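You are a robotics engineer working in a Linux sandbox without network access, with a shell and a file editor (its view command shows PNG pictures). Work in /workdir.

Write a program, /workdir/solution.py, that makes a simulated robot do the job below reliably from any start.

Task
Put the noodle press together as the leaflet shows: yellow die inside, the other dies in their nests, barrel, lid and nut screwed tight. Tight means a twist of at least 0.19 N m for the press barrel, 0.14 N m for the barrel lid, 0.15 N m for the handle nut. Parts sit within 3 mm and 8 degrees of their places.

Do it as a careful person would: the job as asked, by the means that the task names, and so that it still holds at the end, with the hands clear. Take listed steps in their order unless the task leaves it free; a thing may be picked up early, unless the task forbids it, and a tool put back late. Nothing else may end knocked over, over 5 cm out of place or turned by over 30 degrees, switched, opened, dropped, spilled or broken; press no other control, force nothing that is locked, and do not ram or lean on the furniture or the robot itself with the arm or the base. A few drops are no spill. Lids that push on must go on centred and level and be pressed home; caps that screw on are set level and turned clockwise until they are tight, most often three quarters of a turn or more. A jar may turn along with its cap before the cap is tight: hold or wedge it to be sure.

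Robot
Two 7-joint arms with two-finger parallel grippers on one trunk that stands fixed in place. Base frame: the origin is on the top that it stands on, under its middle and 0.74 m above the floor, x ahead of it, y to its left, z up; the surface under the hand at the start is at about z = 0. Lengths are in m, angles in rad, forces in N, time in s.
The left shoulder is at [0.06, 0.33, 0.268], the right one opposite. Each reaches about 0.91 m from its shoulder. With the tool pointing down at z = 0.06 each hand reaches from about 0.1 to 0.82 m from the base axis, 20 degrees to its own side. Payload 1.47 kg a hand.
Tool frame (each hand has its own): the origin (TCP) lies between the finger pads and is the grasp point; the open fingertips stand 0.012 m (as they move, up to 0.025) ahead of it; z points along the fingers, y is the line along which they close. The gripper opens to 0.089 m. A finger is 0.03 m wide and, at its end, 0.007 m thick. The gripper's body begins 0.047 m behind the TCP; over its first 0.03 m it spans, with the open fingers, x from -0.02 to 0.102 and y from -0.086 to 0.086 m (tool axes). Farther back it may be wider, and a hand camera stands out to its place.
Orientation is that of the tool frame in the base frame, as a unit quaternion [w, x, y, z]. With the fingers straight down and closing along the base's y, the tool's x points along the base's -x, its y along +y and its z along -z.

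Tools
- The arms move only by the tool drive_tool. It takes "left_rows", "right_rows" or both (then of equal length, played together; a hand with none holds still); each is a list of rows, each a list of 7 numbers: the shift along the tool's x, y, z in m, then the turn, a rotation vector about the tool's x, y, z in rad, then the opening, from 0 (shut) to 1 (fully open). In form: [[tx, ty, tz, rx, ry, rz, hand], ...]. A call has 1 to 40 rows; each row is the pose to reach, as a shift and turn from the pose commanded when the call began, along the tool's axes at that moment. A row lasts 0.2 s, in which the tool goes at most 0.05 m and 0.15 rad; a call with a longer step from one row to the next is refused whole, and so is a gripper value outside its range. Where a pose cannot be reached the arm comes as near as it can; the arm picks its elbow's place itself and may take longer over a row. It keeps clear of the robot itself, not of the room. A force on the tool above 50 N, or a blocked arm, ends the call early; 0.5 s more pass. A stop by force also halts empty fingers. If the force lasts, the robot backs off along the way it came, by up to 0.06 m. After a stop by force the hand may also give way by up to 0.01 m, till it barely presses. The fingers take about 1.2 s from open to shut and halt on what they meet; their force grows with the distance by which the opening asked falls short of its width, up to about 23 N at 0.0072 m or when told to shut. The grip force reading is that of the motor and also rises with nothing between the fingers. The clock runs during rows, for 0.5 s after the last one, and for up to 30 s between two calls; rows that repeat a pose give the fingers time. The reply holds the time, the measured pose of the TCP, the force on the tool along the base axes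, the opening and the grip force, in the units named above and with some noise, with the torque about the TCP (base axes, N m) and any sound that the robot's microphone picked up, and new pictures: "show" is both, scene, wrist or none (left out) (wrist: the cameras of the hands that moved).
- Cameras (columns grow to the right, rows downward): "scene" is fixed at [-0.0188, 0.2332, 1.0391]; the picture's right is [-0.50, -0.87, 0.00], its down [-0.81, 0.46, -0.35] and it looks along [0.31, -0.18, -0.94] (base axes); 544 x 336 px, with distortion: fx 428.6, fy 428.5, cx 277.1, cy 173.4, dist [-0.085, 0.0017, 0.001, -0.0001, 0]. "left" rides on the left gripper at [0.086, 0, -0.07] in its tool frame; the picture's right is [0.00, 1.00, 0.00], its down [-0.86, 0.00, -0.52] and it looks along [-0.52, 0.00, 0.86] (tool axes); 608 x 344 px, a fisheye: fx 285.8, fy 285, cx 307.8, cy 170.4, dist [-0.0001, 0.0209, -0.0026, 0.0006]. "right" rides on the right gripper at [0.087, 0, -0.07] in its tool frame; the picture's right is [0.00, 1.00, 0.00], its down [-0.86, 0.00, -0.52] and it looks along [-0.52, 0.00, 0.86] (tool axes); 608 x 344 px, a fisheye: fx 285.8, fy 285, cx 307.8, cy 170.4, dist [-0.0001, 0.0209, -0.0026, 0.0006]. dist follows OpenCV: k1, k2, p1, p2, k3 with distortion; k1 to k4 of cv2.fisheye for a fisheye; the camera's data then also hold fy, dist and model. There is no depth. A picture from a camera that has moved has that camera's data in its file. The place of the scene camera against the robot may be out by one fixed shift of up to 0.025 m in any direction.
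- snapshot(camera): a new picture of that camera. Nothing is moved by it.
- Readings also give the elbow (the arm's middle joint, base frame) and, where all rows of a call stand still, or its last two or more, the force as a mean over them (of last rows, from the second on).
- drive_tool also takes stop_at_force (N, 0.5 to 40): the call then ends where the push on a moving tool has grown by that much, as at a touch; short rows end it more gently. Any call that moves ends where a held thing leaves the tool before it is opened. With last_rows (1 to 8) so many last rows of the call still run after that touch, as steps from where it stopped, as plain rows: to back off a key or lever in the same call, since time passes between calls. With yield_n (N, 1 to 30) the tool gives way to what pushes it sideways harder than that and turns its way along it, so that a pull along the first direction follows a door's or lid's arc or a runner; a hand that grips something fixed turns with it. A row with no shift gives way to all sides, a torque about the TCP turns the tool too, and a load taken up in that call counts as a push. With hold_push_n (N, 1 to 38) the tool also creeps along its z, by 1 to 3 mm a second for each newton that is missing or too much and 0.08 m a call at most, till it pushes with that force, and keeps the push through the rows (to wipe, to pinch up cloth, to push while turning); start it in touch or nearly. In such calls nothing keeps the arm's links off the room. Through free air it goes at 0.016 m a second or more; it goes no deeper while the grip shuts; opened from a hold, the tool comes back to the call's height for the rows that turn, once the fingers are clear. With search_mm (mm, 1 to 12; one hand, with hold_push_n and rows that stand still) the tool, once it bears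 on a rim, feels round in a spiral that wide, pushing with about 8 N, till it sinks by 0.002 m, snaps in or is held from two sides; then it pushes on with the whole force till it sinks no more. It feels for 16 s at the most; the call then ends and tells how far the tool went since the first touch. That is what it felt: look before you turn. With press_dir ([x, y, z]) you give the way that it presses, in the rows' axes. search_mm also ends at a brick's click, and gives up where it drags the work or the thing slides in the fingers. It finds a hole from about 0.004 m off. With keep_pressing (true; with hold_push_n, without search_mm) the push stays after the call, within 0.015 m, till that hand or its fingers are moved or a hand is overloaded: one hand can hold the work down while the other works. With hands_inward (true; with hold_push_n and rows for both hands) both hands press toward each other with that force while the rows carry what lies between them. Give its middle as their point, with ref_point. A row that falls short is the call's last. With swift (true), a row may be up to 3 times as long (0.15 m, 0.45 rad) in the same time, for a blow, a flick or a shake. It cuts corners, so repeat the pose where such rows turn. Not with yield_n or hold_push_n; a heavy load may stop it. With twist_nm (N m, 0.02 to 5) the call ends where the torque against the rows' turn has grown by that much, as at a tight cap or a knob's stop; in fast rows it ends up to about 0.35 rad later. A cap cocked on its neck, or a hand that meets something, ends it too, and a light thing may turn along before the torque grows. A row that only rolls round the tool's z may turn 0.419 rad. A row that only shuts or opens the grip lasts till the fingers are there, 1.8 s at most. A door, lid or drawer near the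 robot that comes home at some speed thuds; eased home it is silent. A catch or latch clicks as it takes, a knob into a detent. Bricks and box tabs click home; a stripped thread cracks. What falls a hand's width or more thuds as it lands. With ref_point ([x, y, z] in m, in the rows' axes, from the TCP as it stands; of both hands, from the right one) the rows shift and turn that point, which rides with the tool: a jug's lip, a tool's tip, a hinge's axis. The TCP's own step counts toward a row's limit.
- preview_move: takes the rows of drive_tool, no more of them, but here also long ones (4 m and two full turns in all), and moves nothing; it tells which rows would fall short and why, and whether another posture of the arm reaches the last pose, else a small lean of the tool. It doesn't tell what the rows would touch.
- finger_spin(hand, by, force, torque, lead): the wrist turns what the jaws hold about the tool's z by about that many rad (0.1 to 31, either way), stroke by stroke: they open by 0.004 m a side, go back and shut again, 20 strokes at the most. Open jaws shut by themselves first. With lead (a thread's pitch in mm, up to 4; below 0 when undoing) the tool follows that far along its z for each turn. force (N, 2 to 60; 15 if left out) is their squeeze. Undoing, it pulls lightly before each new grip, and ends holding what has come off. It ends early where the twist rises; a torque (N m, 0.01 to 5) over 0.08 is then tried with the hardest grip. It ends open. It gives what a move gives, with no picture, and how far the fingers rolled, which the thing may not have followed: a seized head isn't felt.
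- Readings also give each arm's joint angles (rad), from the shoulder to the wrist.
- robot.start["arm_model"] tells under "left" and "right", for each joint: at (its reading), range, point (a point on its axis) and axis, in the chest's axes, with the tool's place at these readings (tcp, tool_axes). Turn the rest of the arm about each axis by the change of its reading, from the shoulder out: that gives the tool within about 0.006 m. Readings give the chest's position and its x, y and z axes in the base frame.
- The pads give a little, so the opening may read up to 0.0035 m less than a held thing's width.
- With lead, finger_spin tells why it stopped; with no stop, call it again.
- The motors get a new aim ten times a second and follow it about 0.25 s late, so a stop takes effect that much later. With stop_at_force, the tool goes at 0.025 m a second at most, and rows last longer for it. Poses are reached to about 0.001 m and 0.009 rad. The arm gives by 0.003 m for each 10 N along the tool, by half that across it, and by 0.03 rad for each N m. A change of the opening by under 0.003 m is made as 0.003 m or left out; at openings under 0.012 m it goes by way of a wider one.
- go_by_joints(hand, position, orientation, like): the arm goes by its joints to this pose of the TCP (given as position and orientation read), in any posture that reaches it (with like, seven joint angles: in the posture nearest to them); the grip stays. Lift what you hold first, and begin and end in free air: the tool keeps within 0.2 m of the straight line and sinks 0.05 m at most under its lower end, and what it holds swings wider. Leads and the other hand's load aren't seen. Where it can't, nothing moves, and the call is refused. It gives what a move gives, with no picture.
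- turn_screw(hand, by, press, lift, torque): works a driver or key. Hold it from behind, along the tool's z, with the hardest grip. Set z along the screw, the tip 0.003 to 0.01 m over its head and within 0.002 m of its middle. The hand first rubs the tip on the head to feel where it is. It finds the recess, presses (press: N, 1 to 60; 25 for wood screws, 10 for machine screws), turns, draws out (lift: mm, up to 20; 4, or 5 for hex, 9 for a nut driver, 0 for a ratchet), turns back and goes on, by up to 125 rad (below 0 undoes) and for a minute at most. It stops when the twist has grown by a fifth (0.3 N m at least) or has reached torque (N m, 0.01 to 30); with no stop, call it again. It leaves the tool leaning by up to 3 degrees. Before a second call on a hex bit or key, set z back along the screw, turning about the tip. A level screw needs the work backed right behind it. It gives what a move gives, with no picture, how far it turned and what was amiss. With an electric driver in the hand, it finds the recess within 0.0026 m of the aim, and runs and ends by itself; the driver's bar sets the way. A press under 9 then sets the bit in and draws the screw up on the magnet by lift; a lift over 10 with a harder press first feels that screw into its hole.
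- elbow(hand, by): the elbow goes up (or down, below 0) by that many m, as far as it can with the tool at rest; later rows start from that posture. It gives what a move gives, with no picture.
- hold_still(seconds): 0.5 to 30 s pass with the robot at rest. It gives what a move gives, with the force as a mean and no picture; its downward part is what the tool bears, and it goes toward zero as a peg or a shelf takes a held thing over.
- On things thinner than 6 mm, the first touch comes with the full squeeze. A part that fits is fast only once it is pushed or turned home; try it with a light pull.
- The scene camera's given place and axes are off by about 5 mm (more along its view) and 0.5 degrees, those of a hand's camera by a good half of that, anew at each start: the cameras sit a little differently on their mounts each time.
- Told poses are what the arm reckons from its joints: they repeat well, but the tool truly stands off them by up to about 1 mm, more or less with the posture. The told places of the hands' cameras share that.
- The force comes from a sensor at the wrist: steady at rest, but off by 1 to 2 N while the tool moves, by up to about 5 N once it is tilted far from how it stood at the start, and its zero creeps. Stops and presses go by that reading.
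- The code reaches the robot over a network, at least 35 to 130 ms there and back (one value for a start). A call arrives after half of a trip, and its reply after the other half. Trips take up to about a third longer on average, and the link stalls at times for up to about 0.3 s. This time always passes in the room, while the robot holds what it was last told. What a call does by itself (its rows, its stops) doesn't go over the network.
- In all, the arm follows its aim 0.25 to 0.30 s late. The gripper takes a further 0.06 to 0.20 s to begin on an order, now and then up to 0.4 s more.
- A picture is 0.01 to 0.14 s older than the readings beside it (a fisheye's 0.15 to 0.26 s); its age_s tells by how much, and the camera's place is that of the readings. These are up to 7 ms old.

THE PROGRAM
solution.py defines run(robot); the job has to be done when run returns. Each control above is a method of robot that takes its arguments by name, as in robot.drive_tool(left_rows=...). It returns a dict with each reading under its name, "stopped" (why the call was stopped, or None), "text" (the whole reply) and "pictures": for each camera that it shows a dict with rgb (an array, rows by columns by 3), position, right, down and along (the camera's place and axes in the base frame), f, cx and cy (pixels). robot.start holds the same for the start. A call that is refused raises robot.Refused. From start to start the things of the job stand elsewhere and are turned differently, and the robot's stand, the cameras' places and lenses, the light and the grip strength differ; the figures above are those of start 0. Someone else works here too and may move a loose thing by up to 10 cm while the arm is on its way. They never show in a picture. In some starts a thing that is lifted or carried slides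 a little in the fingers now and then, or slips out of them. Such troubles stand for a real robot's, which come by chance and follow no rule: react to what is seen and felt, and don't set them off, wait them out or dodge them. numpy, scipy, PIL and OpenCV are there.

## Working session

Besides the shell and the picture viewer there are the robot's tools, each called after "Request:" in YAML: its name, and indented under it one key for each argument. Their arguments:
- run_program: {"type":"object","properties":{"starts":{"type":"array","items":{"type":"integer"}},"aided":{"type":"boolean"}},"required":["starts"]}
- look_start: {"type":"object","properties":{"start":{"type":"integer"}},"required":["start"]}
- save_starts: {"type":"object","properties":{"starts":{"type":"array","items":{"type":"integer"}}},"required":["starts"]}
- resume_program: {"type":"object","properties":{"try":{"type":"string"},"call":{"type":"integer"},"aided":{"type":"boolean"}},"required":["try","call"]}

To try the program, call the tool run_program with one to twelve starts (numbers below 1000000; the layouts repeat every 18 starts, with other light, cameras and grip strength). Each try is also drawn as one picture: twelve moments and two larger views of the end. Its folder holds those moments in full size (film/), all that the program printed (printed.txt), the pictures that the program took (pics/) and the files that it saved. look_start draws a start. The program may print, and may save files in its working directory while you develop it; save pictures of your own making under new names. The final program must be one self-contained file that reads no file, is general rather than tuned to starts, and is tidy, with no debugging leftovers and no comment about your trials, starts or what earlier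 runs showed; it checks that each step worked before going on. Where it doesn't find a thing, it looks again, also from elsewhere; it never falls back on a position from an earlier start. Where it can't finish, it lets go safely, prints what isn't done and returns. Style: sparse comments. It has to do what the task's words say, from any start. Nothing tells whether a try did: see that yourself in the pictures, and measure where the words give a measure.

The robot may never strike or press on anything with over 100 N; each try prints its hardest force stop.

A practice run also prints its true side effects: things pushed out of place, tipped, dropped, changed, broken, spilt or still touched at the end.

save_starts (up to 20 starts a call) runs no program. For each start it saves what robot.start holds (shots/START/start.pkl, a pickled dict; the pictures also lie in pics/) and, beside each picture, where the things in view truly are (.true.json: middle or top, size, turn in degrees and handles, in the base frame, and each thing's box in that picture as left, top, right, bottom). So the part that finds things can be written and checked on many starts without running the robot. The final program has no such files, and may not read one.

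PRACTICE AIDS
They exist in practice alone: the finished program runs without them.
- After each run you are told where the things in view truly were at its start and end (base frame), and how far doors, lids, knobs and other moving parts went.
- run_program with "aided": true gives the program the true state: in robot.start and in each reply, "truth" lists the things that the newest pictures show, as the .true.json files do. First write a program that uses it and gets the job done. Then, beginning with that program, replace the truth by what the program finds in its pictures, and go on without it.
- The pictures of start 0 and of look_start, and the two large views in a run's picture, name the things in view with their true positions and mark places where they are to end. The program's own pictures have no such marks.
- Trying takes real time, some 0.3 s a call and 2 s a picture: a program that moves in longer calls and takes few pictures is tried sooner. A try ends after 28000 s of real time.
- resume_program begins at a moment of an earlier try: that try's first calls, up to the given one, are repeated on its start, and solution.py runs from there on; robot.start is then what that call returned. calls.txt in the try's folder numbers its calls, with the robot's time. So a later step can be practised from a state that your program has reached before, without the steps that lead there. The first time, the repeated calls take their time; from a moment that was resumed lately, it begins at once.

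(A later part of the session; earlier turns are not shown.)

```bash
cd /workdir; ls; wc -l src/*; cat src/a_geom.py
```

```text
base.py
exp.py
explib.py
gather.py
gather2.py
kin0.py
layouts.py
lg.sh
pics
runs
sheet.py
shots
solution.py
src
start0
tmp
vis0.py
  163 src/a_geom.py
  125 src/b_arm.py
  192 src/c_vision.py
  125 src/c_wfind.py
  248 src/d_rig.py
  130 src/e_scene.py
   33 src/z_dev.py
 1016 total
"""Put the noodle press together with two arms, guided by the hand cameras and by touch."""
import itertools

import cv2
import numpy as np
from scipy.optimize import linear_sum_assignment
from scipy.sparse.csgraph import dijkstra
from scipy.spatial import Delaunay
from scipy.spatial.transform import Rotation

PI = np.pi
HANDS = ("left", "right")


class Trouble(Exception):
    """A step did not work."""


# ---------------------------------------------------------------- poses (4 x 4 matrices)

def pose(x=0.0, y=0.0, z=0.0, yaw=0.0, pitch=0.0, roll=0.0):
    T = np.eye(4)
    T[:3, :3] = Rotation.from_euler("ZYX", [yaw, pitch, roll]).as_matrix()
    T[:3, 3] = x, y, z
    return T


def from_vector(v):
    T = np.eye(4)
    T[:3, :3] = Rotation.from_rotvec(v[3:]).as_matrix()
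    T[:3, 3] = v[:3]
    return T


def to_vector(T):
    return np.r_[T[:3, 3], Rotation.from_matrix(T[:3, :3]).as_rotvec()]


def inverse(T):
    return np.linalg.inv(T)


def carry(T, points):
    return points @ np.swapaxes(T[..., :3, :3], -1, -2) + T[..., None, :3, 3]


def shifted(T, shift):
    T = T.copy()
    T[..., :3, 3] += shift
    return T


def raised(T, height):
    return shifted(T, (0, 0, height))


def downward(point, heading, lean=0.0):
    """Tool pointing down with its camera looking along `heading`; lean tips the fingers back."""
    return pose(*point, heading) @ np.diag([-1.0, 1, -1, 1]) @ pose(pitch=lean)


def yaw_of(T):
    return np.arctan2(T[1, 0], T[0, 0])


def tilt_of(T):
    return np.arccos(np.clip(T[2, 2], -1, 1))


def wrap(angle, period=2 * PI):
    return (angle + period / 2) % period - period / 2


def aligned(T, like, period):
    """T turned about its own z by whole periods (with 0, freely), as near as it gets to `like`."""
    turn = yaw_of(inverse(T) @ like)
    return T @ pose(yaw=turn - wrap(turn, period) if period else turn)


def norm(v):
    return np.sqrt((np.asarray(v) ** 2).sum(-1))


def turns(count):
    return np.arange(count) * 2 * PI / count


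# ---------------------------------------------------------------- shapes

class Solid:
    """A box, or with a radius a cylinder or tube about its z."""

    def __init__(self, frame, half, radius=0.0, bore=0.0):
        self.frame, self.half, self.radius, self.bore = frame, np.array(half), radius, bore

    def moved(self, T):
        return Solid(T @ self.frame, self.half, self.radius, self.bore)

    def balls(self, spacing=0.014):
        """Spheres (x, y, z, r) that fill the solid."""
        half = self.half + (self.radius, self.radius, 0)
        r = half.min()
        counts = np.ceil(2 * (half - r) / max(spacing, r) - 1e-6).astype(int) + 1
        grid = np.array(list(itertools.product(*map(np.linspace, r - half, half - r, counts))))
        if self.radius:
            grid[:, :2] *= np.minimum(1, (self.radius - r) / (norm(grid[:, :2]) + 1e-9))[:, None]
        return np.c_[carry(self.frame, grid), np.full(len(grid), r)]


def box(x, y, z):
    """From (low, high) along each axis, in mm; a lone number stands for plus and minus."""
    low, high = np.array([(-a, a) if np.isscalar(a) else a for a in (x, y, z)]).T / 1000
    return Solid(pose(*(low + high) / 2), (high - low) / 2)


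def disc(radius, low, high, bore=0.0, x=0.0, y=0.0):
    """In mm."""
    return Solid(pose(x / 1000, y / 1000, (low + high) / 2000), (0, 0, (high - low) / 2000), radius / 1000, bore / 1000)


def placed(shape, T):
    return [solid.moved(T) for solid in shape]


def balls_of(shape):
    return np.vstack([solid.balls() for solid in shape])


def distance(solids, points):
    """From each point to the nearest solid; below zero inside one."""
    flat = points.reshape(-1, 3)
    nearest = np.full(len(flat), np.inf)
    for solid in solids:
        out = np.abs((flat - solid.frame[:3, 3]) @ solid.frame[:3, :3]) - solid.half
        side = np.hypot(out[:, 0], out[:, 1]) - solid.radius if solid.radius else out[:, :2].max(1)
        gap = np.hypot(np.maximum(side, 0), np.maximum(out[:, 2], 0)) + np.minimum(np.maximum(side, out[:, 2]), 0)
        nearest = np.minimum(nearest, gap)
    return nearest.reshape(points.shape[:-1])


# Each thing has its origin in the middle of its foot, and z up as it stands in the press.
DIES = ("green die", "orange die", "blue die", "yellow die")
RING_Y, NEST_Y, NEST_PITCH = 37.0, -48.0, 65.5
BOARD = pose(0, -0.095, 0, roll=np.radians(62))
SHAPES = {
    "stand": [box(101.8, 84.8, (0, 10)), disc(41, 69.3, 70, 25.6, y=RING_Y)]
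    + [box(x, (RING_Y - 11.2, RING_Y + 11.2), (69.3, 70)) for x in ((-72.4, -39), (39, 72.4))]
    + [disc(7.5, 10, 69.3, x=x, y=RING_Y) for x in (-62, 62)]
    + [disc(2.5, 70, 78.7, x=x, y=RING_Y + y) for x in (-36, 36) for y in (-11, 11)],
    **{name: [disc(25.5, 0.8, 8.2)] for name in DIES},
    "holder": [disc(29.45, 6.5, 29.7, 26.55), disc(25, 0, 8, 19.5)] + [box(x, 6, (6.5, 13)) for x in ((-40, -29), (29, 40))],
    "rest": [box(35.5, 35.5, (0, 2))] + [box(x, 35, (2, 14)) for x in ((-14, -8.2), (8.2, 14))],
    "gasket": [disc(25.7, 0.5, 4.5, 22.8)],
    "barrel": [disc(25.5, 0, 10.5, 22.5), disc(27.4, 10.5, 43.3, 22.5), disc(25.5, 43.3, 80, 22.5)],
    "plunger": [disc(22.2, 0.5, 9.7), disc(6, 9.7, 104.3), box(4, 4, (104.3, 121)), disc(3, 121, 131.5)],
    "lid": [disc(29.1, 0.4, 17.7, 6.3)],
    "buffer ring": [disc(13.95, 1, 11, 6.5)],
    "handle": [box(59.8, 12, (0, 16)), box(4.5, 4.5, (16, 16.01))],
    "nut": [disc(12.6, 0.7, 16.3)],
    "leaflet": placed([box(210, (0, 297), (-1, 0))], BOARD),
}
BEHIND_LEAFLET = [box(3000, (97, 3000), (-800, 2000)), box(210, (-90, 97), (0, 8)), box(210, (-45, 97), (0, 90)),
                  box(210, (0, 97), (0, 175))]
```

```bash
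cd /workdir; cat src/b_arm.py src/c_vision.py
```

```text
# ---------------------------------------------------------------- the robot's body

MAX_WIDTH = 0.0888


def reach_of_tips(width):
    """How far the fingertips stand ahead of the TCP; they swing on 55 mm links."""
    return np.sqrt(0.055 ** 2 - (width / 2 - 0.0089) ** 2) - 0.03


def finger_shape(width):
    w, t = 500 * width, 1000 * reach_of_tips(width)
    one = [box(15, (w, w + 7), (t - 11, t)), box(15, (w, w + 12.5), (t - 42, t - 11)),
           box(12, (w - 2, w + 24), (t - 62, t - 42))]
    return one + placed(one, pose(yaw=PI))


def hand_balls(width):
    """Spheres (x, y, z, r) in the tool frame, with the room that they are to keep."""
    fingers = balls_of(finger_shape(width)) + (0, 0, 0, 0.001)
    knuckle = 0.044 + 0.4 * width, -0.042 - 0.3 * width
    body = [(0, side * knuckle[0], knuckle[1], 0.014) for side in (-1, 1)]
    body += [(0, y, z, r) for y in (-0.03, 0, 0.03) for z, r in ((-0.068, 0.03), (-0.1, 0.036), (-0.135, 0.04))]
    body += [(0, 0, -0.175, 0.046), (-0.04, 0, -0.102, 0.032), (0.06, 0, -0.108, 0.014), (0.093, 0, -0.083, 0.027)]
    return np.vstack([fingers, body])


MAST = np.array([(0, 0, 0.02, 0.055)] + [(x, 0, 0.092, 0.035) for x in (-0.09, -0.045, 0, 0.045)]
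                + [(0.02 - z / 4, 0, z, 0.032) for z in np.arange(0.13, 1.0, 0.04)])


def rodrigues(axis, angle):
    K = np.cross(np.eye(3), axis)
    return np.eye(3) + np.sin(angle)[:, None, None] * K + (1 - np.cos(angle))[:, None, None] * (K @ K)


class Arm:
    """Kinematics of one arm; postures come in batches, a row each."""

    def __init__(self, model, chest):
        self.zero = np.array(model["at"])
        self.low, self.high = np.array(model["range"]).T
        self.points = np.array(model["point"]) + chest
        self.axes = np.array(model["axis"]) / norm(model["axis"])[:, None]
        self.tool = pose(*np.array(model["tcp"]) + chest)
        self.tool[:3, :3] = Rotation.from_matrix(np.array(model["tool_axes"]).T).as_matrix()
        self.base = self.points[0, :2]
        self.random = np.random.default_rng(0)
        self.column = np.array([(*self.base, z, 0.05) for z in np.arange(0.04, 0.25, 0.03)] + [(*self.base, -0.015, 0.07)])

    def forward(self, q):
        """Tool poses, and a point on and the direction of each joint's axis."""
        R, t = np.tile(np.eye(3), (len(q), 1, 1)), np.zeros((len(q), 3))
        points, axes = [], []
        for point, axis, angle in zip(self.points, self.axes, (q - self.zero).T):
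            points.append(R @ point + t)
            axes.append(R @ axis)
            R = R @ rodrigues(axis, angle)
            t = points[-1] - R @ point
        T = np.tile(np.eye(4), (len(q), 1, 1))
        T[:, :3, :3], T[:, :3, 3] = R, t
        return T @ self.tool, np.stack(points, 1), np.stack(axes, 1)

    def follow(self, goals, q, steps=4):
        """Postures for the goal poses by the least joint motion, and whether they get there."""
        for step in range(steps + 1):
            T, points, axes = self.forward(q)
            shift = goals[:, :3, 3] - T[:, :3, 3]
            turn = Rotation.from_matrix(goals[:, :3, :3] @ T[:, :3, :3].transpose(0, 2, 1)).as_rotvec()
            if step == steps:
                return q, (norm(shift) < 3e-4) & (norm(turn) < 2e-3)
            J = np.concatenate([np.cross(axes, T[:, None, :3, 3] - points), 0.3 * axes], 2)
            error = np.c_[shift, 0.3 * turn][..., None]
            change = (J @ np.linalg.solve(J.transpose(0, 2, 1) @ J + 1e-4 * np.eye(6), error))[..., 0]
            q = q + change / np.maximum(1, np.abs(change).max(1, keepdims=True) / 0.5)

    def postures(self, goals, tries=1):
        """`tries` postures for each goal, the plainest first, and whether they reach it."""
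        goals = np.repeat(goals, tries, 0)
        number = np.arange(len(goals)) % tries
        wrist = goals[:, :2, 3] - 0.2 * goals[:, :2, 2] - self.base
        span = np.clip(norm(wrist), 0.2, 0.65)
        azimuth = np.arctan2(wrist[:, 1], wrist[:, 0]) * self.axes[0, 2]
        swing, zero = 0.6 * ((number + 1) // 2) * (-1) ** number, 0 * span
        q = np.c_[azimuth + swing, 2.5 * span - 0.9, -swing, 3.3 - 3 * span, zero, zero + 0.8, zero]
        q[number > 4] = self.random.uniform(self.low, self.high, q[number > 4].shape)
        x_axis = (goals[:, None, :3, 0] @ self.forward(q)[0][:, :3, :3])[:, 0]
        q[:, 6] += np.arctan2(x_axis[:, 1], x_axis[:, 0]) * np.sign(self.axes[6] @ self.tool[:3, 2])
        for _ in range(8):
            q[:, 1::2] = np.clip(q[:, 1::2], self.low[1::2] + 0.2, self.high[1::2] - 0.2)
            q, there = self.follow(goals, q)
        q[:, ::2] = wrap(q[:, ::2])
        return q, there

    def slack(self, q):
        return np.minimum(q - self.low, self.high - q).min(-1)

    def balls(self, q, load):
        """Spheres of the upper arm, of the forearm, and of the wrist with `load` (tool frame)."""
        T, P, A = self.forward(q)
        shoulder, top, elbow, wrist, flange = P[:, 1], P[:, 2], P[:, 3], P[:, 4], P[:, 6]
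        root = wrist - A[:, 4] * ((wrist - elbow) * A[:, 4]).sum(1, keepdims=True)
        head = flange - A[:, 6] * ((flange - wrist) * A[:, 6]).sum(1, keepdims=True)

        def chain(a, b, count, radius):
            return np.stack([np.c_[a + (b - a) * k, np.full(len(q), radius)] for k in np.linspace(0, 1, count)], 1)

        def across(centre, axis, half, radius):
            return chain(centre - half * axis, centre + half * axis, 3, radius)

        upper = [across(shoulder + k * (top - shoulder), A[:, 1], 0.065, 0.052) for k in (0, 0.2, 0.4)]
        upper += [chain(shoulder + 0.6 * (top - shoulder), top, 3, 0.056)]
        fore = [across(elbow, A[:, 3], 0.05, 0.052), across(root, A[:, 3], 0.04, 0.052), chain(root, wrist, 8, 0.054)]
        hand = [across(wrist, A[:, 5], 0.035, 0.05), chain(head, head + 0.03 * T[:, :3, 2], 2, 0.048),
                np.dstack([carry(T, load[:, :3]), np.tile(load[:, 3], (len(q), 1))])]
        return [np.concatenate(part, 1) for part in (upper, fore, hand)]


def ball_gap(a, b):
    """The least gap between two sets of spheres, for each posture."""
    square = (a[..., :3] ** 2).sum(-1)[..., None] + (b[..., :3] ** 2).sum(-1)[..., None, :]
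    span = np.sqrt(np.maximum(square - 2 * a[..., :3] @ np.swapaxes(b[..., :3], -1, -2), 0))
    return (span - a[..., 3, None] - b[..., None, :, 3]).min((-1, -2))


# ---------------------------------------------------------------- seeing

WOOD = np.float32([1.21, 1, 0.71])
TO_TONE = np.float32([[1 / 3, 1, 0], [1 / 3, -1, 1], [1 / 3, 0, -1]])


def sample(image, uv):
    flat = np.asarray(uv, np.float32).reshape(-1, 2)
    grid = np.resize(flat, (len(flat) // 1024 + 1, 1024, 2))
    values = cv2.remap(image, grid, None, cv2.INTER_LINEAR, borderMode=cv2.BORDER_CONSTANT)
    return values.reshape(grid.size // 2, -1)[:len(flat)].reshape(uv.shape[:-1] + image.shape[2:])


def edge_field(image, floor):
    """Direction of the colour edges as a doubled angle, of length near 1 where they stand above `floor`."""
    gx, gy = (cv2.Sobel(image, cv2.CV_32F, k, 1 - k, scale=1 / 8) for k in (1, 0))
    xx, yy, xy = (cv2.GaussianBlur((a * b).sum(2), (0, 0), 0.8) for a, b in ((gx, gx), (gy, gy), (gx, gy)))
    return np.dstack([xx - yy, 2 * xy]) / (xx + yy + np.float32(floor) ** 2)[..., None]


def balanced(image, mask):
    """The picture, divided by the colour that the table has in it."""
    pixels = image[mask > 0][::7] + 1
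    tint = WOOD * np.median(pixels)
    for _ in range(2):
        like = norm((np.log(pixels / tint) @ TO_TONE)[:, 1:]) < 0.13
        if like.sum() > 500:
            tint = np.median(pixels[like], 0)
    return image / tint


class View:
    """A picture of a hand's fisheye camera. `mount` corrects the camera's told pose; its views share it."""

    def __init__(self, picture, mount, tool, width, robot_balls):
        self.mount, self.told = mount, pose(*picture["position"])
        self.told[:3, :3] = np.array([picture["right"], picture["down"], picture["along"]]).T
        self.focal, self.centre = np.array([picture["f"], picture["fy"]]), np.array([picture["cx"], picture["cy"]])
        self.bend = np.r_[picture["dist"][::-1], 1]
        image = cv2.GaussianBlur(np.asarray(picture["rgb"], np.float32), (0, 0), 0.6)
        self.open = self.unhidden(image.shape[:2], tool, width, robot_balls)
        self.image = balanced(image, self.open)
        grain = norm(np.diff(self.image, axis=0))[self.open[1:] > 0]
        self.floor = max(2.2 * np.median(grain), 0.02)

    @property
    def frame(self):
        return self.told @ self.mount

    @property
    def eye(self):
        return self.frame[:3, 3]

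    def project(self, points):
        local = (points - self.eye) @ self.frame[:3, :3]
        side = np.hypot(local[..., 0], local[..., 1]) + 1e-12
        angle = np.minimum(np.arctan2(side, local[..., 2]), 1.7)
        return local[..., :2] * (angle * np.polyval(self.bend, angle ** 2) / side)[..., None] * self.focal + self.centre

    def unhidden(self, size, tool, width, robot_balls):
        """1 where neither the lens's rim nor the robot is in the way."""
        mask = np.zeros(size, np.uint8)
        cv2.circle(mask, self.centre.astype(int), int(1.06 * self.focal[0]), 1, -1)
        mask[:3] = mask[-3:] = mask[:, :3] = mask[:, -3:] = 0
        margin = 0.001 if self.mount[:3, 3].any() else 0.004
        link = box(12, (500 * width - 4, 500 * width + 55), (-62, 1000 * reach_of_tips(width) - 55))
        for solid in placed(finger_shape(width) + [link, link.moved(pose(yaw=PI))], tool):
            corners = np.array(list(itertools.product((-1, 0, 1), repeat=3))) * (solid.half + margin)
            cv2.fillConvexPoly(mask, cv2.convexHull(self.project(carry(solid.frame, corners)).astype(np.int32)), 0)
        for ball in robot_balls:
            ray = ball[:3] - self.eye
            if ray @ self.frame[:3, 2] > 0.3 * norm(ray) > 0.4 * ball[3]:
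                a = np.cross(ray, (0.01, 0.02, 1))
                a, b = a / norm(a), np.cross(ray, a) / norm(ray) / norm(a)
                rim = ball[:3] + ball[3] * (np.outer(np.cos(turns(16)), a) + np.outer(np.sin(turns(16)), b))
                cv2.fillPoly(mask, [self.project(rim).astype(np.int32)], 0)
        return mask.astype(np.float32)

    def sees(self, points):
        return sample(self.open, self.project(points)) > 0.9


def hidden(solids, points, eye, skin=3e-4):
    """Whether a solid lies between each point and the eye."""
    covered = np.zeros(len(points), bool)
    for solid in solids:
        start = (points - solid.frame[:3, 3]) @ solid.frame[:3, :3]
        ray = (eye - points) @ solid.frame[:3, :3] + 1e-12

        def circle(radius):
            square = (ray[:, :2] ** 2).sum(1)
            middle = -(start[:, :2] * ray[:, :2]).sum(1) / square
            half = np.sqrt(np.maximum(middle ** 2 - ((start[:, :2] ** 2).sum(1) - radius ** 2) / square, 0))
            return middle - half, middle + half

        bounds = np.sort([(sign * (solid.half - skin) - start) / ray for sign in (-1, 1)], 0)
        if solid.radius:
            bounds[:, :, 0] = bounds[:, :, 1] = circle(solid.radius - skin)
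        enter, leave = np.maximum(bounds[0].max(1), 0), np.minimum(bounds[1].min(1), 1)
        if solid.bore:
            inner = circle(solid.bore + skin)
            leave = np.where((inner[0] <= enter) & (leave <= inner[1]), -1, leave)
        covered |= enter < leave
    return covered


def outline(solids, eye, angle):
    """Points and directions along the edges and silhouettes that the eye can see, about `angle` apart."""
    points, directions = [], []
    for solid in solids:
        half, lines, arcs = solid.half, [], []
        spacing = angle * norm(solid.frame[:3, 3] - eye)
        if solid.radius:
            local = carry(inverse(solid.frame), eye[None])[0]
            graze = np.arccos(min(solid.radius / (norm(local[:2]) + 1e-9), 1))
            for side in np.arctan2(local[1], local[0]) + np.array([-graze, graze] if graze else []):
                lines.append((solid.radius * np.array([np.cos(side), np.sin(side), 0]), 2))
            for radius, z in itertools.product({solid.radius, solid.bore} - {0}, (-half[2], half[2])):
                a = turns(int(2 * PI * radius / spacing) + 4)
                arcs.append((np.c_[radius * np.cos(a), radius * np.sin(a), z + 0 * a], np.c_[-np.sin(a), np.cos(a), 0 * a]))
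        else:
            lines = [(np.roll((0, a, b), k) * half, k) for k in range(3) for a in (-1, 1) for b in (-1, 1)]
        for middle, k in lines:
            count = round(2 * half[k] / spacing)
            along = ((np.arange(count) + 0.5) / max(count, 1) * 2 - 1) * half[k]
            arcs.append((middle + np.outer(along, np.eye(3)[k]), np.tile(np.eye(3)[k], (count, 1))))
        points += [carry(solid.frame, p) for p, _ in arcs]
        directions += [d @ solid.frame[:3, :3].T for _, d in arcs]
    points, directions = np.vstack(points), np.vstack(directions)
    seen = ~hidden(solids, points, eye)
    return points[seen], directions[seen]


def trace(view, solids, blockers, pixels=3.0):
    """The visible outline: its points, and their places and normals in the picture."""
    points, directions = outline(solids, view.eye, pixels / view.focal[0])
    seen = view.sees(points) & ~hidden(blockers, points, view.eye)
    points, directions = points[seen], directions[seen]
    uv = view.project(points)
    tangent = view.project(points + 1e-4 * directions) - uv
    return points, uv, tangent[:, ::-1] * (1, -1) / (norm(tangent)[:, None] + 1e-12)


def nearest_edges(view, uv, normals, reach):
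    """Along each normal, the offset in pixels of the most telling colour edge, and its weight."""
    offsets = np.arange(-2 * reach - 3, 2 * reach + 4) / 2
    along = normals[:, ::-1] * (1, -1)
    profile = sum(sample(view.image, (uv + k * along)[:, None] + offsets[:, None] * normals[:, None]) for k in (-1, 0, 1)) / 3
    slope, offsets = norm(profile[:, 2:] - profile[:, :-2]), offsets[2:-2]
    before, here, after = slope[:, :-2], slope[:, 1:-1], slope[:, 2:]
    strength = here ** 2 / (here ** 2 + (2 * view.floor) ** 2) * ((here >= before) & (here > after))
    merit = strength * here ** 0.25 * np.exp(-0.5 * (offsets / reach) ** 2 * 2)
    best = np.arange(len(uv)), merit.argmax(1)
    fine = 0.25 * (after - before)[best] / np.maximum((2 * here - before - after)[best], 1e-9)
    return offsets[best[1]] + np.clip(fine, -0.25, 0.25), strength[best]


def fit(shape, T, views, leeway, blockers=(), reaches=(5, 3, 2, 1.5), axes=np.eye(3), mount=None):
    """Move a shape onto the edges in the views; gives its pose and the share of its outline that shows as edges.
    `leeway` is the likely error of its shift and turn along `axes`. Given the views' `mount`, that is corrected too."""
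    spread = np.r_[leeway, (0,) * 6 if mount is None else (0.003,) * 3 + (0.006,) * 3] + 1e-9
    total, support = np.zeros(12), 0.0
    for reach in reaches:
        rows, offsets, weights = [], [], []
        for view in views:
            points, uv, normals = trace(view, placed(shape, T), blockers)
            pull = np.stack([((view.project(points + 1e-5 * axis) - uv) * normals).sum(1) for axis in np.eye(3)], 1) / 1e-5
            R = view.frame[:3, :3]
            rows.append(np.c_[pull @ axes, np.cross(points - T[:3, 3], pull) @ axes, -pull @ R, np.cross(view.eye - points, pull) @ R])
            offset, weight = nearest_edges(view, uv, normals, reach)
            offsets.append(offset)
            weights.append(weight)
        J, offset, weight = np.vstack(rows), np.concatenate(offsets), np.concatenate(weights)
        if len(J) < 10:
            return T, 0.0
        step = np.zeros(12)
        for scale in np.linspace(0.7, 0.3, 5) * reach:
            trust = weight / (1 + ((offset - J @ step) / scale) ** 2) ** 2 / 4
            step = np.linalg.solve((J.T * trust) @ J + np.diag(spread ** -2.0), J.T @ (trust * offset) - total / spread ** 2)
        support = np.mean(weight * np.exp(-0.5 * (offset - J @ step) ** 2 / 0.8 ** 2))
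        total += step
        T = shifted(from_vector(np.r_[0, 0, 0, axes @ step[3:6]]) @ shifted(T, -T[:3, 3]), T[:3, 3] + axes @ step[:3])
        if mount is not None:
            mount[:] = mount @ from_vector(step[6:])
    return T, support


def best_fit(shape, guesses, views, leeway, blockers=(), axes=np.eye(3)):
    T = max((fit(shape, T, views, leeway, blockers, (4, 2), axes) for T in guesses), key=lambda result: result[1])[0]
    return fit(shape, T, views, leeway, blockers, (2, 1.5), axes)
```

```bash
cd /workdir; cat src/c_wfind.py src/d_rig.py
```

```text
# ---------------------------------------------------------------- finding things on the table

CELL = 0.0025
ON_TABLE = (0.004, 0.004, 0, 0, 0, 0.1)


class Look:
    """How a thing that lies at `rest` shows from above. Its section at `height` repeats after a turn of `period`;
    `variants` are poses that only its whole outline tells apart. A tone is the log of brightness, red / green and
    green / blue against the table's, each with its spread; `usual` is the score of a plain sighting."""

    def __init__(self, name, usual, height, tone, period=0.0, variants=(np.eye(4),), rest=np.eye(4), section=None):
        self.name, self.usual, self.height, self.variants, self.rest = name, usual, height, variants, rest
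        self.tone, self.spread = np.float32(tone).T
        self.shape = placed(SHAPES[name], rest)
        inside, outside = section or (self.shape, [])
        reach = norm(balls_of(inside + outside)[:, :2]).max() + 0.012 if period else 0.03
        self.yaws = -np.arange(0, period, 0.002 / reach + 0.025) if period else [0.0]
        count = 3 * int(reach / CELL) + 16
        steps = np.arange(-count, count + 1) * CELL / 3
        points = np.dstack(np.meshgrid(steps, steps, height - 0.004)).reshape(-1, 3)
        mask, around = (np.float32(hidden(solids, points, np.array([0, 0, 50.0]))).reshape(len(steps), -1)
                        for solids in (inside, outside))
        if not outside:
            around = cv2.dilate(mask, cv2.getStructuringElement(cv2.MORPH_ELLIPSE, (25, 25))) - mask
        self.masks = np.dstack([mask, around])

    def templates(self, yaw):
        size = len(self.masks)
        turned = cv2.warpAffine(self.masks, cv2.getRotationMatrix2D((size // 2,) * 2, -np.degrees(yaw), 1), (size, size))
        inside, around = cv2.resize(turned, (size // 3,) * 2, interpolation=cv2.INTER_AREA).transpose(2, 0, 1)
        edges = edge_field(np.dstack([inside] * 3), 0.5)
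        return inside / inside.sum() - around / around.sum(), edges / norm(edges).sum()


GREY, DARK = [(-0.15, 0.08), (-0.24, 0.1)], [(-0.95, 0.45), (-0.14, 0.1), (-0.22, 0.15)]
RED = [(-0.55, 0.6), (0.46, 0.18), (-0.03, 0.15)]
LEAFLET_FOOT = [box(210, (-95, -65), (0, 1))], [box(210, (-110, -95), (0, 1))] + [box(x, (-100, -65), (0, 1)) for x in ((-300, -215), (215, 300))]
LOOKS = [
    Look("leaflet", 0.5, 0, [(0.3, 0.5), (-0.12, 0.1), (-0.2, 0.1)], PI, section=LEAFLET_FOOT),
    Look("stand", 0.4, 0.01, [(-0.6, 0.6), (0.62, 0.25), (-0.18, 0.15)], PI, [pose(), pose(yaw=PI)]),
    Look("green die", 0.4, 0.01, [(-0.3, 0.6), (-0.64, 0.25), (0.2, 0.25)]),
    Look("orange die", 0.4, 0.01, [(-0.2, 0.6), (0.39, 0.13), (0.33, 0.25)]),
    Look("blue die", 0.4, 0.01, [(-0.2, 0.6), (-0.55, 0.2), (-0.68, 0.2)]),
    Look("yellow die", 0.4, 0.01, [(-0.1, 0.6), (0.05, 0.12), (0.8, 0.35)]),
    Look("gasket", 0.33, 0.018, RED, rest=pose(z=0.014)),
    Look("plunger", 0.45, 0.01, [(0.25, 0.4), *GREY]),
    Look("buffer ring", 0.45, 0.01, DARK),
    Look("nut", 0.55, 0.018, DARK),
    Look("lid", 0.45, 0.018, [(0.1, 0.7), *GREY]),
    Look("holder", 0.28, 0.03, [(0, 0.7), (-0.11, 0.08), (-0.18, 0.1)], variants=[pose(yaw=a) for a in turns(24)[:12]]),
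    Look("barrel", 0.33, 0.03, [(0.1, 0.7), *GREY], PI, rest=pose(-0.04, 0, 0.0274, pitch=PI / 2),
         variants=[pose(x, yaw=a + b) for x in (-0.004, 0, 0.004) for a in (0, PI) for b in (-0.15, 0, 0.15)]),
    Look("handle", 0.42, 0.018, [(-0.3, 0.4), (0.14, 0.07), (0.14, 0.1)], PI),
]


def sharpness(view, points):
    """How much of the picture a level patch at each point takes."""
    ray = view.eye - points
    return view.sees(points) * np.maximum(ray[..., 2], 0) / norm(ray) ** 3


def best_views(views, point, count=4):
    around = point + 0.02 * np.array([(1, 0, 0), (0, 1, 0), (-1, 0, 0), (0, -1, 0), (0, 0, 0)])
    merits = np.array([sharpness(view, around).mean() for view in views])
    return [views[k] for k in np.argsort(-merits)[:count] if merits[k] > 0.2 * merits.max()]


class Plan:
    """The views, laid onto level planes round a centre."""

    def __init__(self, views, centre, half):
        self.views, self.layers = views, {}
        self.grid = np.dstack(np.meshgrid(*(np.arange(c - h, c + h, CELL) for c, h in zip(centre, half)), 0.0))

    def layer(self, height):
        if height not in self.layers:
            points, weights, tones, edges = self.grid + (0, 0, height), [], [], 0
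            for view in self.views:
                merit = cv2.erode(np.float32(sharpness(view, points)), np.ones((3, 3)))
                image = sample(view.image, view.project(points))
                weights.append(merit)
                tones.append(np.log((image + 0.1) / 1.1) @ TO_TONE)
                edges += merit[..., None] * edge_field(image, view.floor * np.sqrt(merit + 1) * CELL * view.focal[0])
            total = sum(weights) + 0.1
            self.layers[height] = [w / total for w in weights], tones, edges / total[..., None]
        return self.layers[height]

    def proposals(self, look, taken, count):
        """The likeliest poses off the solids `taken`, and how well the colour stands out at each."""
        weights, tones, edges = self.layer(look.height)
        likeness = sum(w * np.exp((tone - look.tone) ** 2 @ (-0.5 / look.spread ** 2)) for w, tone in zip(weights, tones))
        best = np.full((3,) + likeness.shape, -1.0, np.float32)
        for yaw in look.yaws:
            patch, rim = look.templates(yaw)
            colour, *lines = (cv2.filter2D(image, -1, template, borderType=cv2.BORDER_CONSTANT) for image, template
                              in ((likeness, patch), (edges[..., 0], rim[..., 0]), (edges[..., 1], rim[..., 1])))
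            merit = colour + sum(lines)
            better = merit > best[0]
            best[0][better], best[1][better], best[2][better] = merit[better], colour[better], yaw
        peaks = (best[0] == cv2.dilate(best[0], np.ones((13, 13)))) & (best[1] > 0.04)
        found = np.c_[best[:, peaks].T, self.grid[peaks]]
        found = found[distance(taken, found[:, 3:] + (0, 0, 0.005)) > 0.008]
        return [(pose(x, y, 0, yaw), colour) for _, colour, yaw, x, y, _ in found[np.argsort(-found[:, 0])[:count]]]

    def find(self, names, taken):
        """The poses of those of the named things that show well enough; no two share a place."""
        places, best = [], {}
        for look in (look for look in LOOKS if look.name in names):
            for T, colour in self.proposals(look, taken, 4):
                views = best_views(self.views, T[:3, 3] + (0, 0, look.height))
                if not views:
                    continue
                T, support = best_fit(look.shape, [T @ variant for variant in look.variants], views, ON_TABLE, taken)
                places.append(T[:3, 3])
                key = names.index(look.name), np.argmax(norm(places - T[:3, 3]) < 0.035)
                sighting = support * np.sqrt(colour) / look.usual, T @ look.rest
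                best[key] = max(sighting, best.get(key, sighting), key=lambda s: s[0])
        scores = np.zeros((len(names), len(places)))
        for key, (score, _) in best.items():
            scores[key] = score * (score > 0.55)
        return {names[i]: best[i, j][1] for i, j in zip(*linear_sum_assignment(-scores)) if scores[i, j]}


# ---------------------------------------------------------------- moving

class Slipped(Trouble):
    """What the hand held has left it."""


class Refusal(Trouble):
    """The robot turned a call down."""


TRAVEL_HEIGHT, SELF_ROOM = 0.15, 0.028


class Spot:
    """A pose for one hand, with the posture at `back` from it, from where a straight move leads there."""

    def __init__(self, hand, goal, back, posture, cost, index):
        self.hand, self.goal, self.back, self.posture, self.cost, self.index = hand, goal, back, posture, cost, index


class Rig:
    """The robot, what is known of the things round it, and collision-free moves among them."""

    def __init__(self, robot):
        self.robot, self.state = robot, robot.start
        chest = np.array(self.state["chest position"])
        self.arms = {hand: Arm(self.state["arm_model"][hand], chest) for hand in HANDS}
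        self.parked = {hand: self.joints(hand) for hand in HANDS}
        self.mounts = {hand: np.eye(4) for hand in HANDS}
        self.aim = {hand: self.tool(hand) for hand in HANDS}
        self.opening = {hand: self.width(hand) for hand in HANDS}
        self.held, self.way_out = dict.fromkeys(HANDS), dict.fromkeys(HANDS)
        self.things, self.walls = {}, []
        self.wariness = SELF_ROOM

    def tool(self, hand):
        T = pose(*self.state[hand + "_position"])
        T[:3, :3] = Rotation.from_quat(np.roll(self.state[hand + "_orientation"], -1)).as_matrix()
        return T

    def joints(self, hand):
        return np.array(self.state[hand + "_joint angles"])

    def width(self, hand):
        return min(self.state[hand + "_grip_width"], MAX_WIDTH)

    def solids(self, ignore=()):
        return [s for name, T in self.things.items() if name not in ignore for s in placed(SHAPES[name], T)]

    def load(self, hand):
        return load_of(self.width(hand), *self.held[hand] or ())

    def body(self, hand, q=None, load=None):
        """Spheres of an arm, for the other one to keep off; the fingers may come close."""
        q, load = self.joints(hand) if q is None else q, self.load(hand) if load is None else load
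        load = load - np.outer(load[:, 2] > -0.035, (0, 0, 0, self.wariness))
        return np.concatenate(self.arms[hand].balls(np.atleast_2d(q), load), 1).reshape(-1, 4)

    def view(self, hand):
        """The hand's picture in the last reply."""
        own, far = (self.arms[h].balls(self.joints(h)[None], hand_balls(self.width(h))) for h in (hand, other(hand)))
        balls = np.vstack([np.concatenate(own[:2] + far, 1)[0], MAST, *(arm.column for arm in self.arms.values())])
        return View(self.state["pictures"][hand], self.mounts[hand], self.tool(hand), self.width(hand), balls)

    def look(self, hand):
        self.drive(hand, np.zeros((1, 6)), show="wrist")
        return self.view(hand)

    def clearance(self, hand, q, load, solids, others):
        """The least room between this arm and the table, the solids, the other spheres and itself."""
        upper, fore, end = self.arms[hand].balls(q, load)
        balls = np.concatenate([upper, fore, end], 1)
        table = balls[..., 2] + np.where(balls[..., 3] < 0.013, 0.02, -0.004)
        gap = (np.minimum(distance(solids + self.walls, balls[..., :3]), table) - balls[..., 3]).min(1)
        moving = balls[:, upper.shape[1]:]
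        own = np.min([ball_gap(end, upper), ball_gap(end[:, 5:], fore[:, :-2]), ball_gap(moving, self.arms[hand].column),
                      ball_gap(moving, self.arms[other(hand)].column), ball_gap(balls, others), ball_gap(balls, MAST) + 0.02], 0)
        return np.minimum(gap, 2 * (own - self.wariness))

    def spots(self, hand, goals, back, load, ignore=(), costs=0.0, others=None, spin=False):
        """The goals that this hand can reach along -back with nothing in the way, the best first."""
        arm, goals = self.arms[hand], np.array(goals)
        backs = np.broadcast_to(back, (len(goals), 3))
        others = self.body(other(hand), self.parked[other(hand)]) if others is None else others
        solids = self.solids(ignore)
        tries = 5 + min(300 // len(goals), 80)
        q, there = arm.postures(goals, tries)
        index = np.repeat(np.arange(len(goals)), tries)
        room = slack = np.full(len(q), np.inf)
        for share in np.linspace(0, 1, 4):
            keep = there & (room > 0) & (np.minimum(slack, arm.slack(q)) > 0.1)
            q, index, room, slack = q[keep], index[keep], room[keep], slack[keep]
            if not len(q):
                return []
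            q, there = arm.follow(shifted(goals[index], share * backs[index]), q, 6)
            slack = np.minimum(slack, arm.slack(q))
            for roll in turns(8 if spin and share == 0 else 1):
                rolled = q + np.r_[np.zeros(6), roll]
                room = np.minimum(room, self.clearance(hand, rolled, load, solids, others))
        cost = (np.broadcast_to(costs, len(goals))[index] + 3 * np.exp(-room / 0.004) + np.exp(-room / 0.02)
                + 2 * np.exp(-slack / 0.2) + 0.15 * (q[:, 2] ** 2 + q[:, 4] ** 2) + 0.5 * np.maximum(1.2 - q[:, 3], 0))
        return [Spot(hand, goals[index[k]], backs[index[k]], q[k], cost[k], index[k])
                for k in np.argsort(cost) if there[k] and room[k] > 0 and slack[k] > 0.1]

    def route(self, hand, goal):
        """Postures from here to the goal posture, with free straight joint moves between them."""
        arm, load, others = self.arms[hand], self.load(hand), self.body(other(hand))
        solids = self.solids()
        ends = np.array([self.joints(hand), goal])
        tools = arm.forward(ends)[0]
        end_room = self.clearance(hand, ends, load, solids, others)

        def lowest(T):
            return (carry(T, load[:, :3])[..., 2] - load[:, 3]).min(1)

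        def free(q):
            T = arm.forward(q)[0]
            away = T[:, None, :3, 3] - tools[:, :3, 3]
            needed = np.minimum((end_room + 0.3 * norm(away)).min(1), room) - 0.002
            height = np.minimum((lowest(tools) + norm(away[..., :2])).min(1), TRAVEL_HEIGHT) - 0.01
            return (self.clearance(hand, q, load, solids, others) > needed) & (lowest(T) > height)

        nodes, q = [ends], ends
        for height in np.arange(0.05, 0.36, 0.05):
            q, there = arm.follow(raised(tools, height), q, 8)
            nodes.append(q[there & (arm.slack(q) > 0.06)])
        nodes = np.vstack(nodes)
        for count, room in ((0, 0.035), (40, 0.035), (60, 0.018), (150, 0.012)):
            if count:
                points = arm.random.uniform((0.1, -0.35, 0.2), (0.5, 0.35, 0.5), (count, 3)) + (0, arm.base[1], 0)
                q, there = arm.postures(np.array([downward(p, 0) for p in points]), 3)
                q[:, 6] = arm.random.uniform(-2.9, 2.9, len(q))
                nodes = np.vstack([nodes, q[there & (arm.slack(q) > 0.06)]])
            stops = nodes[free(nodes) | (np.arange(len(nodes)) < 2)]
            length = norm((stops[:, None] - stops) * (1, 1, 0.7, 0.7, 0.5, 0.5, 0.2)) + 0.1
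            checked = set()
            for _ in range(120):
                before = dijkstra(length, indices=0, return_predecessors=True)[1]
                if before[1] < 0:
                    break
                path = [1]
                while path[0]:
                    path.insert(0, before[path[0]])
                for a, b in set(zip(path, path[1:])) - checked:
                    steps = int(np.abs((stops[a] - stops[b]) * (1, 1, 1, 1, 0.6, 0.6, 0.3)).max() / 0.03) + 2
                    if not free(np.linspace(stops[a], stops[b], steps)).all():
                        length[a, b] = length[b, a] = np.inf
                        break
                    checked.add((a, b))
                else:
                    return stops[path]
        raise Trouble(f"no free way for the {hand} arm")

    def call(self, method, **arguments):
        try:
            self.state = getattr(self.robot, method)(**arguments)
        except self.robot.Refused as refusal:
            raise Refusal(str(refusal)) from refusal
        for hand in HANDS:
            if self.held[hand] and self.width(hand) < self.opening[hand] + 0.002:
                name, self.held[hand] = self.held[hand][0], None
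                self.aim[hand] = self.tool(hand)
                raise Slipped(f"the {name} slipped out")
        return self.state["stopped"]

    def travel(self, hand, goal):
        """Go to a posture through free air, in legs short enough to stay on the planned way."""
        self.withdraw(hand)
        path = self.route(hand, goal)
        for a, b in zip(path, path[1:]):
            legs = int(np.ceil(np.abs((a - b) * (1, 1, 1, 1, 0.7, 0.7, 0.2)).max() / 0.7 - 0.01))
            for q in np.linspace(a, b, legs + 1)[1:]:
                stopped = self.leg(hand, q)
                if stopped or np.abs(self.joints(hand) - q).max() > 0.4:
                    raise Trouble(f"the {hand} arm left its way ({stopped})")

    def leg(self, hand, q):
        way = self.arms[hand].forward(np.linspace(self.joints(hand), q, 41)[1:])[0]
        quaternion = np.roll(Rotation.from_matrix(way[-1, :3, :3]).as_quat(), 1)
        try:
            stopped = self.call("go_by_joints", hand=hand, position=way[-1, :3, 3].tolist(),
                                orientation=quaternion.tolist(), like=q.tolist())
        except Refusal:
            # Joint moves keep wider of the robot than rows do.
            for part in (way[:20], way[20:]):
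                stopped = self.drive(hand, [to_vector(T) for T in inverse(self.aim[hand]) @ part])
                if stopped:
                    break
            return stopped
        self.aim[hand] = self.tool(hand) if stopped else way[-1]
        return stopped

    def drive(self, hand, steps, **options):
        """Play (shift, turn) steps, given from the commanded pose."""
        rows = [[*map(float, step), self.opening[hand] / MAX_WIDTH] for step in steps]
        stopped = self.call("drive_tool", **{hand + "_rows": rows}, **options)
        astray = stopped or "hold_push_n" in options
        self.aim[hand] = self.tool(hand) if astray else self.aim[hand] @ from_vector(steps[-1])
        return stopped

    def line(self, hand, goal, step=0.03, touch=None):
        """Go straight to the goal; with `touch` (N), tell whether a touch ended the move."""
        move = to_vector(inverse(self.aim[hand]) @ goal)
        count = min(int(max(norm(move[:3]) / step, norm(move[3:]) / 0.12)) + 1, 40)
        options = {"stop_at_force": touch} if touch else {}
        stopped = self.drive(hand, np.linspace(0, 1, count + 1)[1:, None] * move, **options)
        miss = to_vector(inverse(self.tool(hand)) @ goal)
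        if not (stopped and touch) and (stopped or norm(miss[:3]) > 0.004 or norm(miss[3:]) > 0.04):
            raise Trouble(f"the {hand} hand fell short ({stopped})")
        return bool(stopped)

    def jaws(self, hand, width):
        self.opening[hand] = float(np.clip(width, 0, MAX_WIDTH))
        self.drive(hand, np.zeros((1, 6)))
        return self.width(hand)

    def go(self, spot):
        self.travel(spot.hand, spot.posture)
        self.way_out[spot.hand] = spot.goal[:3, 3] + spot.back

    def withdraw(self, hand):
        """Back straight out to where the last approach began."""
        point, self.way_out[hand] = self.way_out[hand], None
        if point is not None and norm(point - self.aim[hand][:3, 3]) > 0.003:
            self.line(hand, shifted(self.aim[hand], point - self.aim[hand][:3, 3]))

    def choose_parks(self):
        """Each arm waits folded, out to its own side and off the wall."""
        for hand, arm in self.arms.items():
            bearings = np.radians([77, 95, 115, 135, 155, 55]) * np.sign(arm.base[1])
            q = arm.postures(np.array([downward((*arm.base + 0.3 * np.array([np.cos(a), np.sin(a)]), 0.38), a) for a in bearings]))[0]
            room = self.clearance(hand, q, hand_balls(MAX_WIDTH), self.solids(), MAST)
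            self.parked[hand] = q[np.argmax(np.minimum(room, 0.04))]

    def park(self, hand):
        if np.abs(self.joints(hand) - self.parked[hand])[:6].max() > 0.4:
            self.travel(hand, self.parked[hand])


def other(hand):
    return HANDS[hand == "left"]


def load_of(width, name=None, grip=None):
    """Spheres of a hand and of the thing that it holds at the pose `grip`."""
    return np.vstack([hand_balls(width)] + ([balls_of(placed(SHAPES[name], grip))] if name else []))
```

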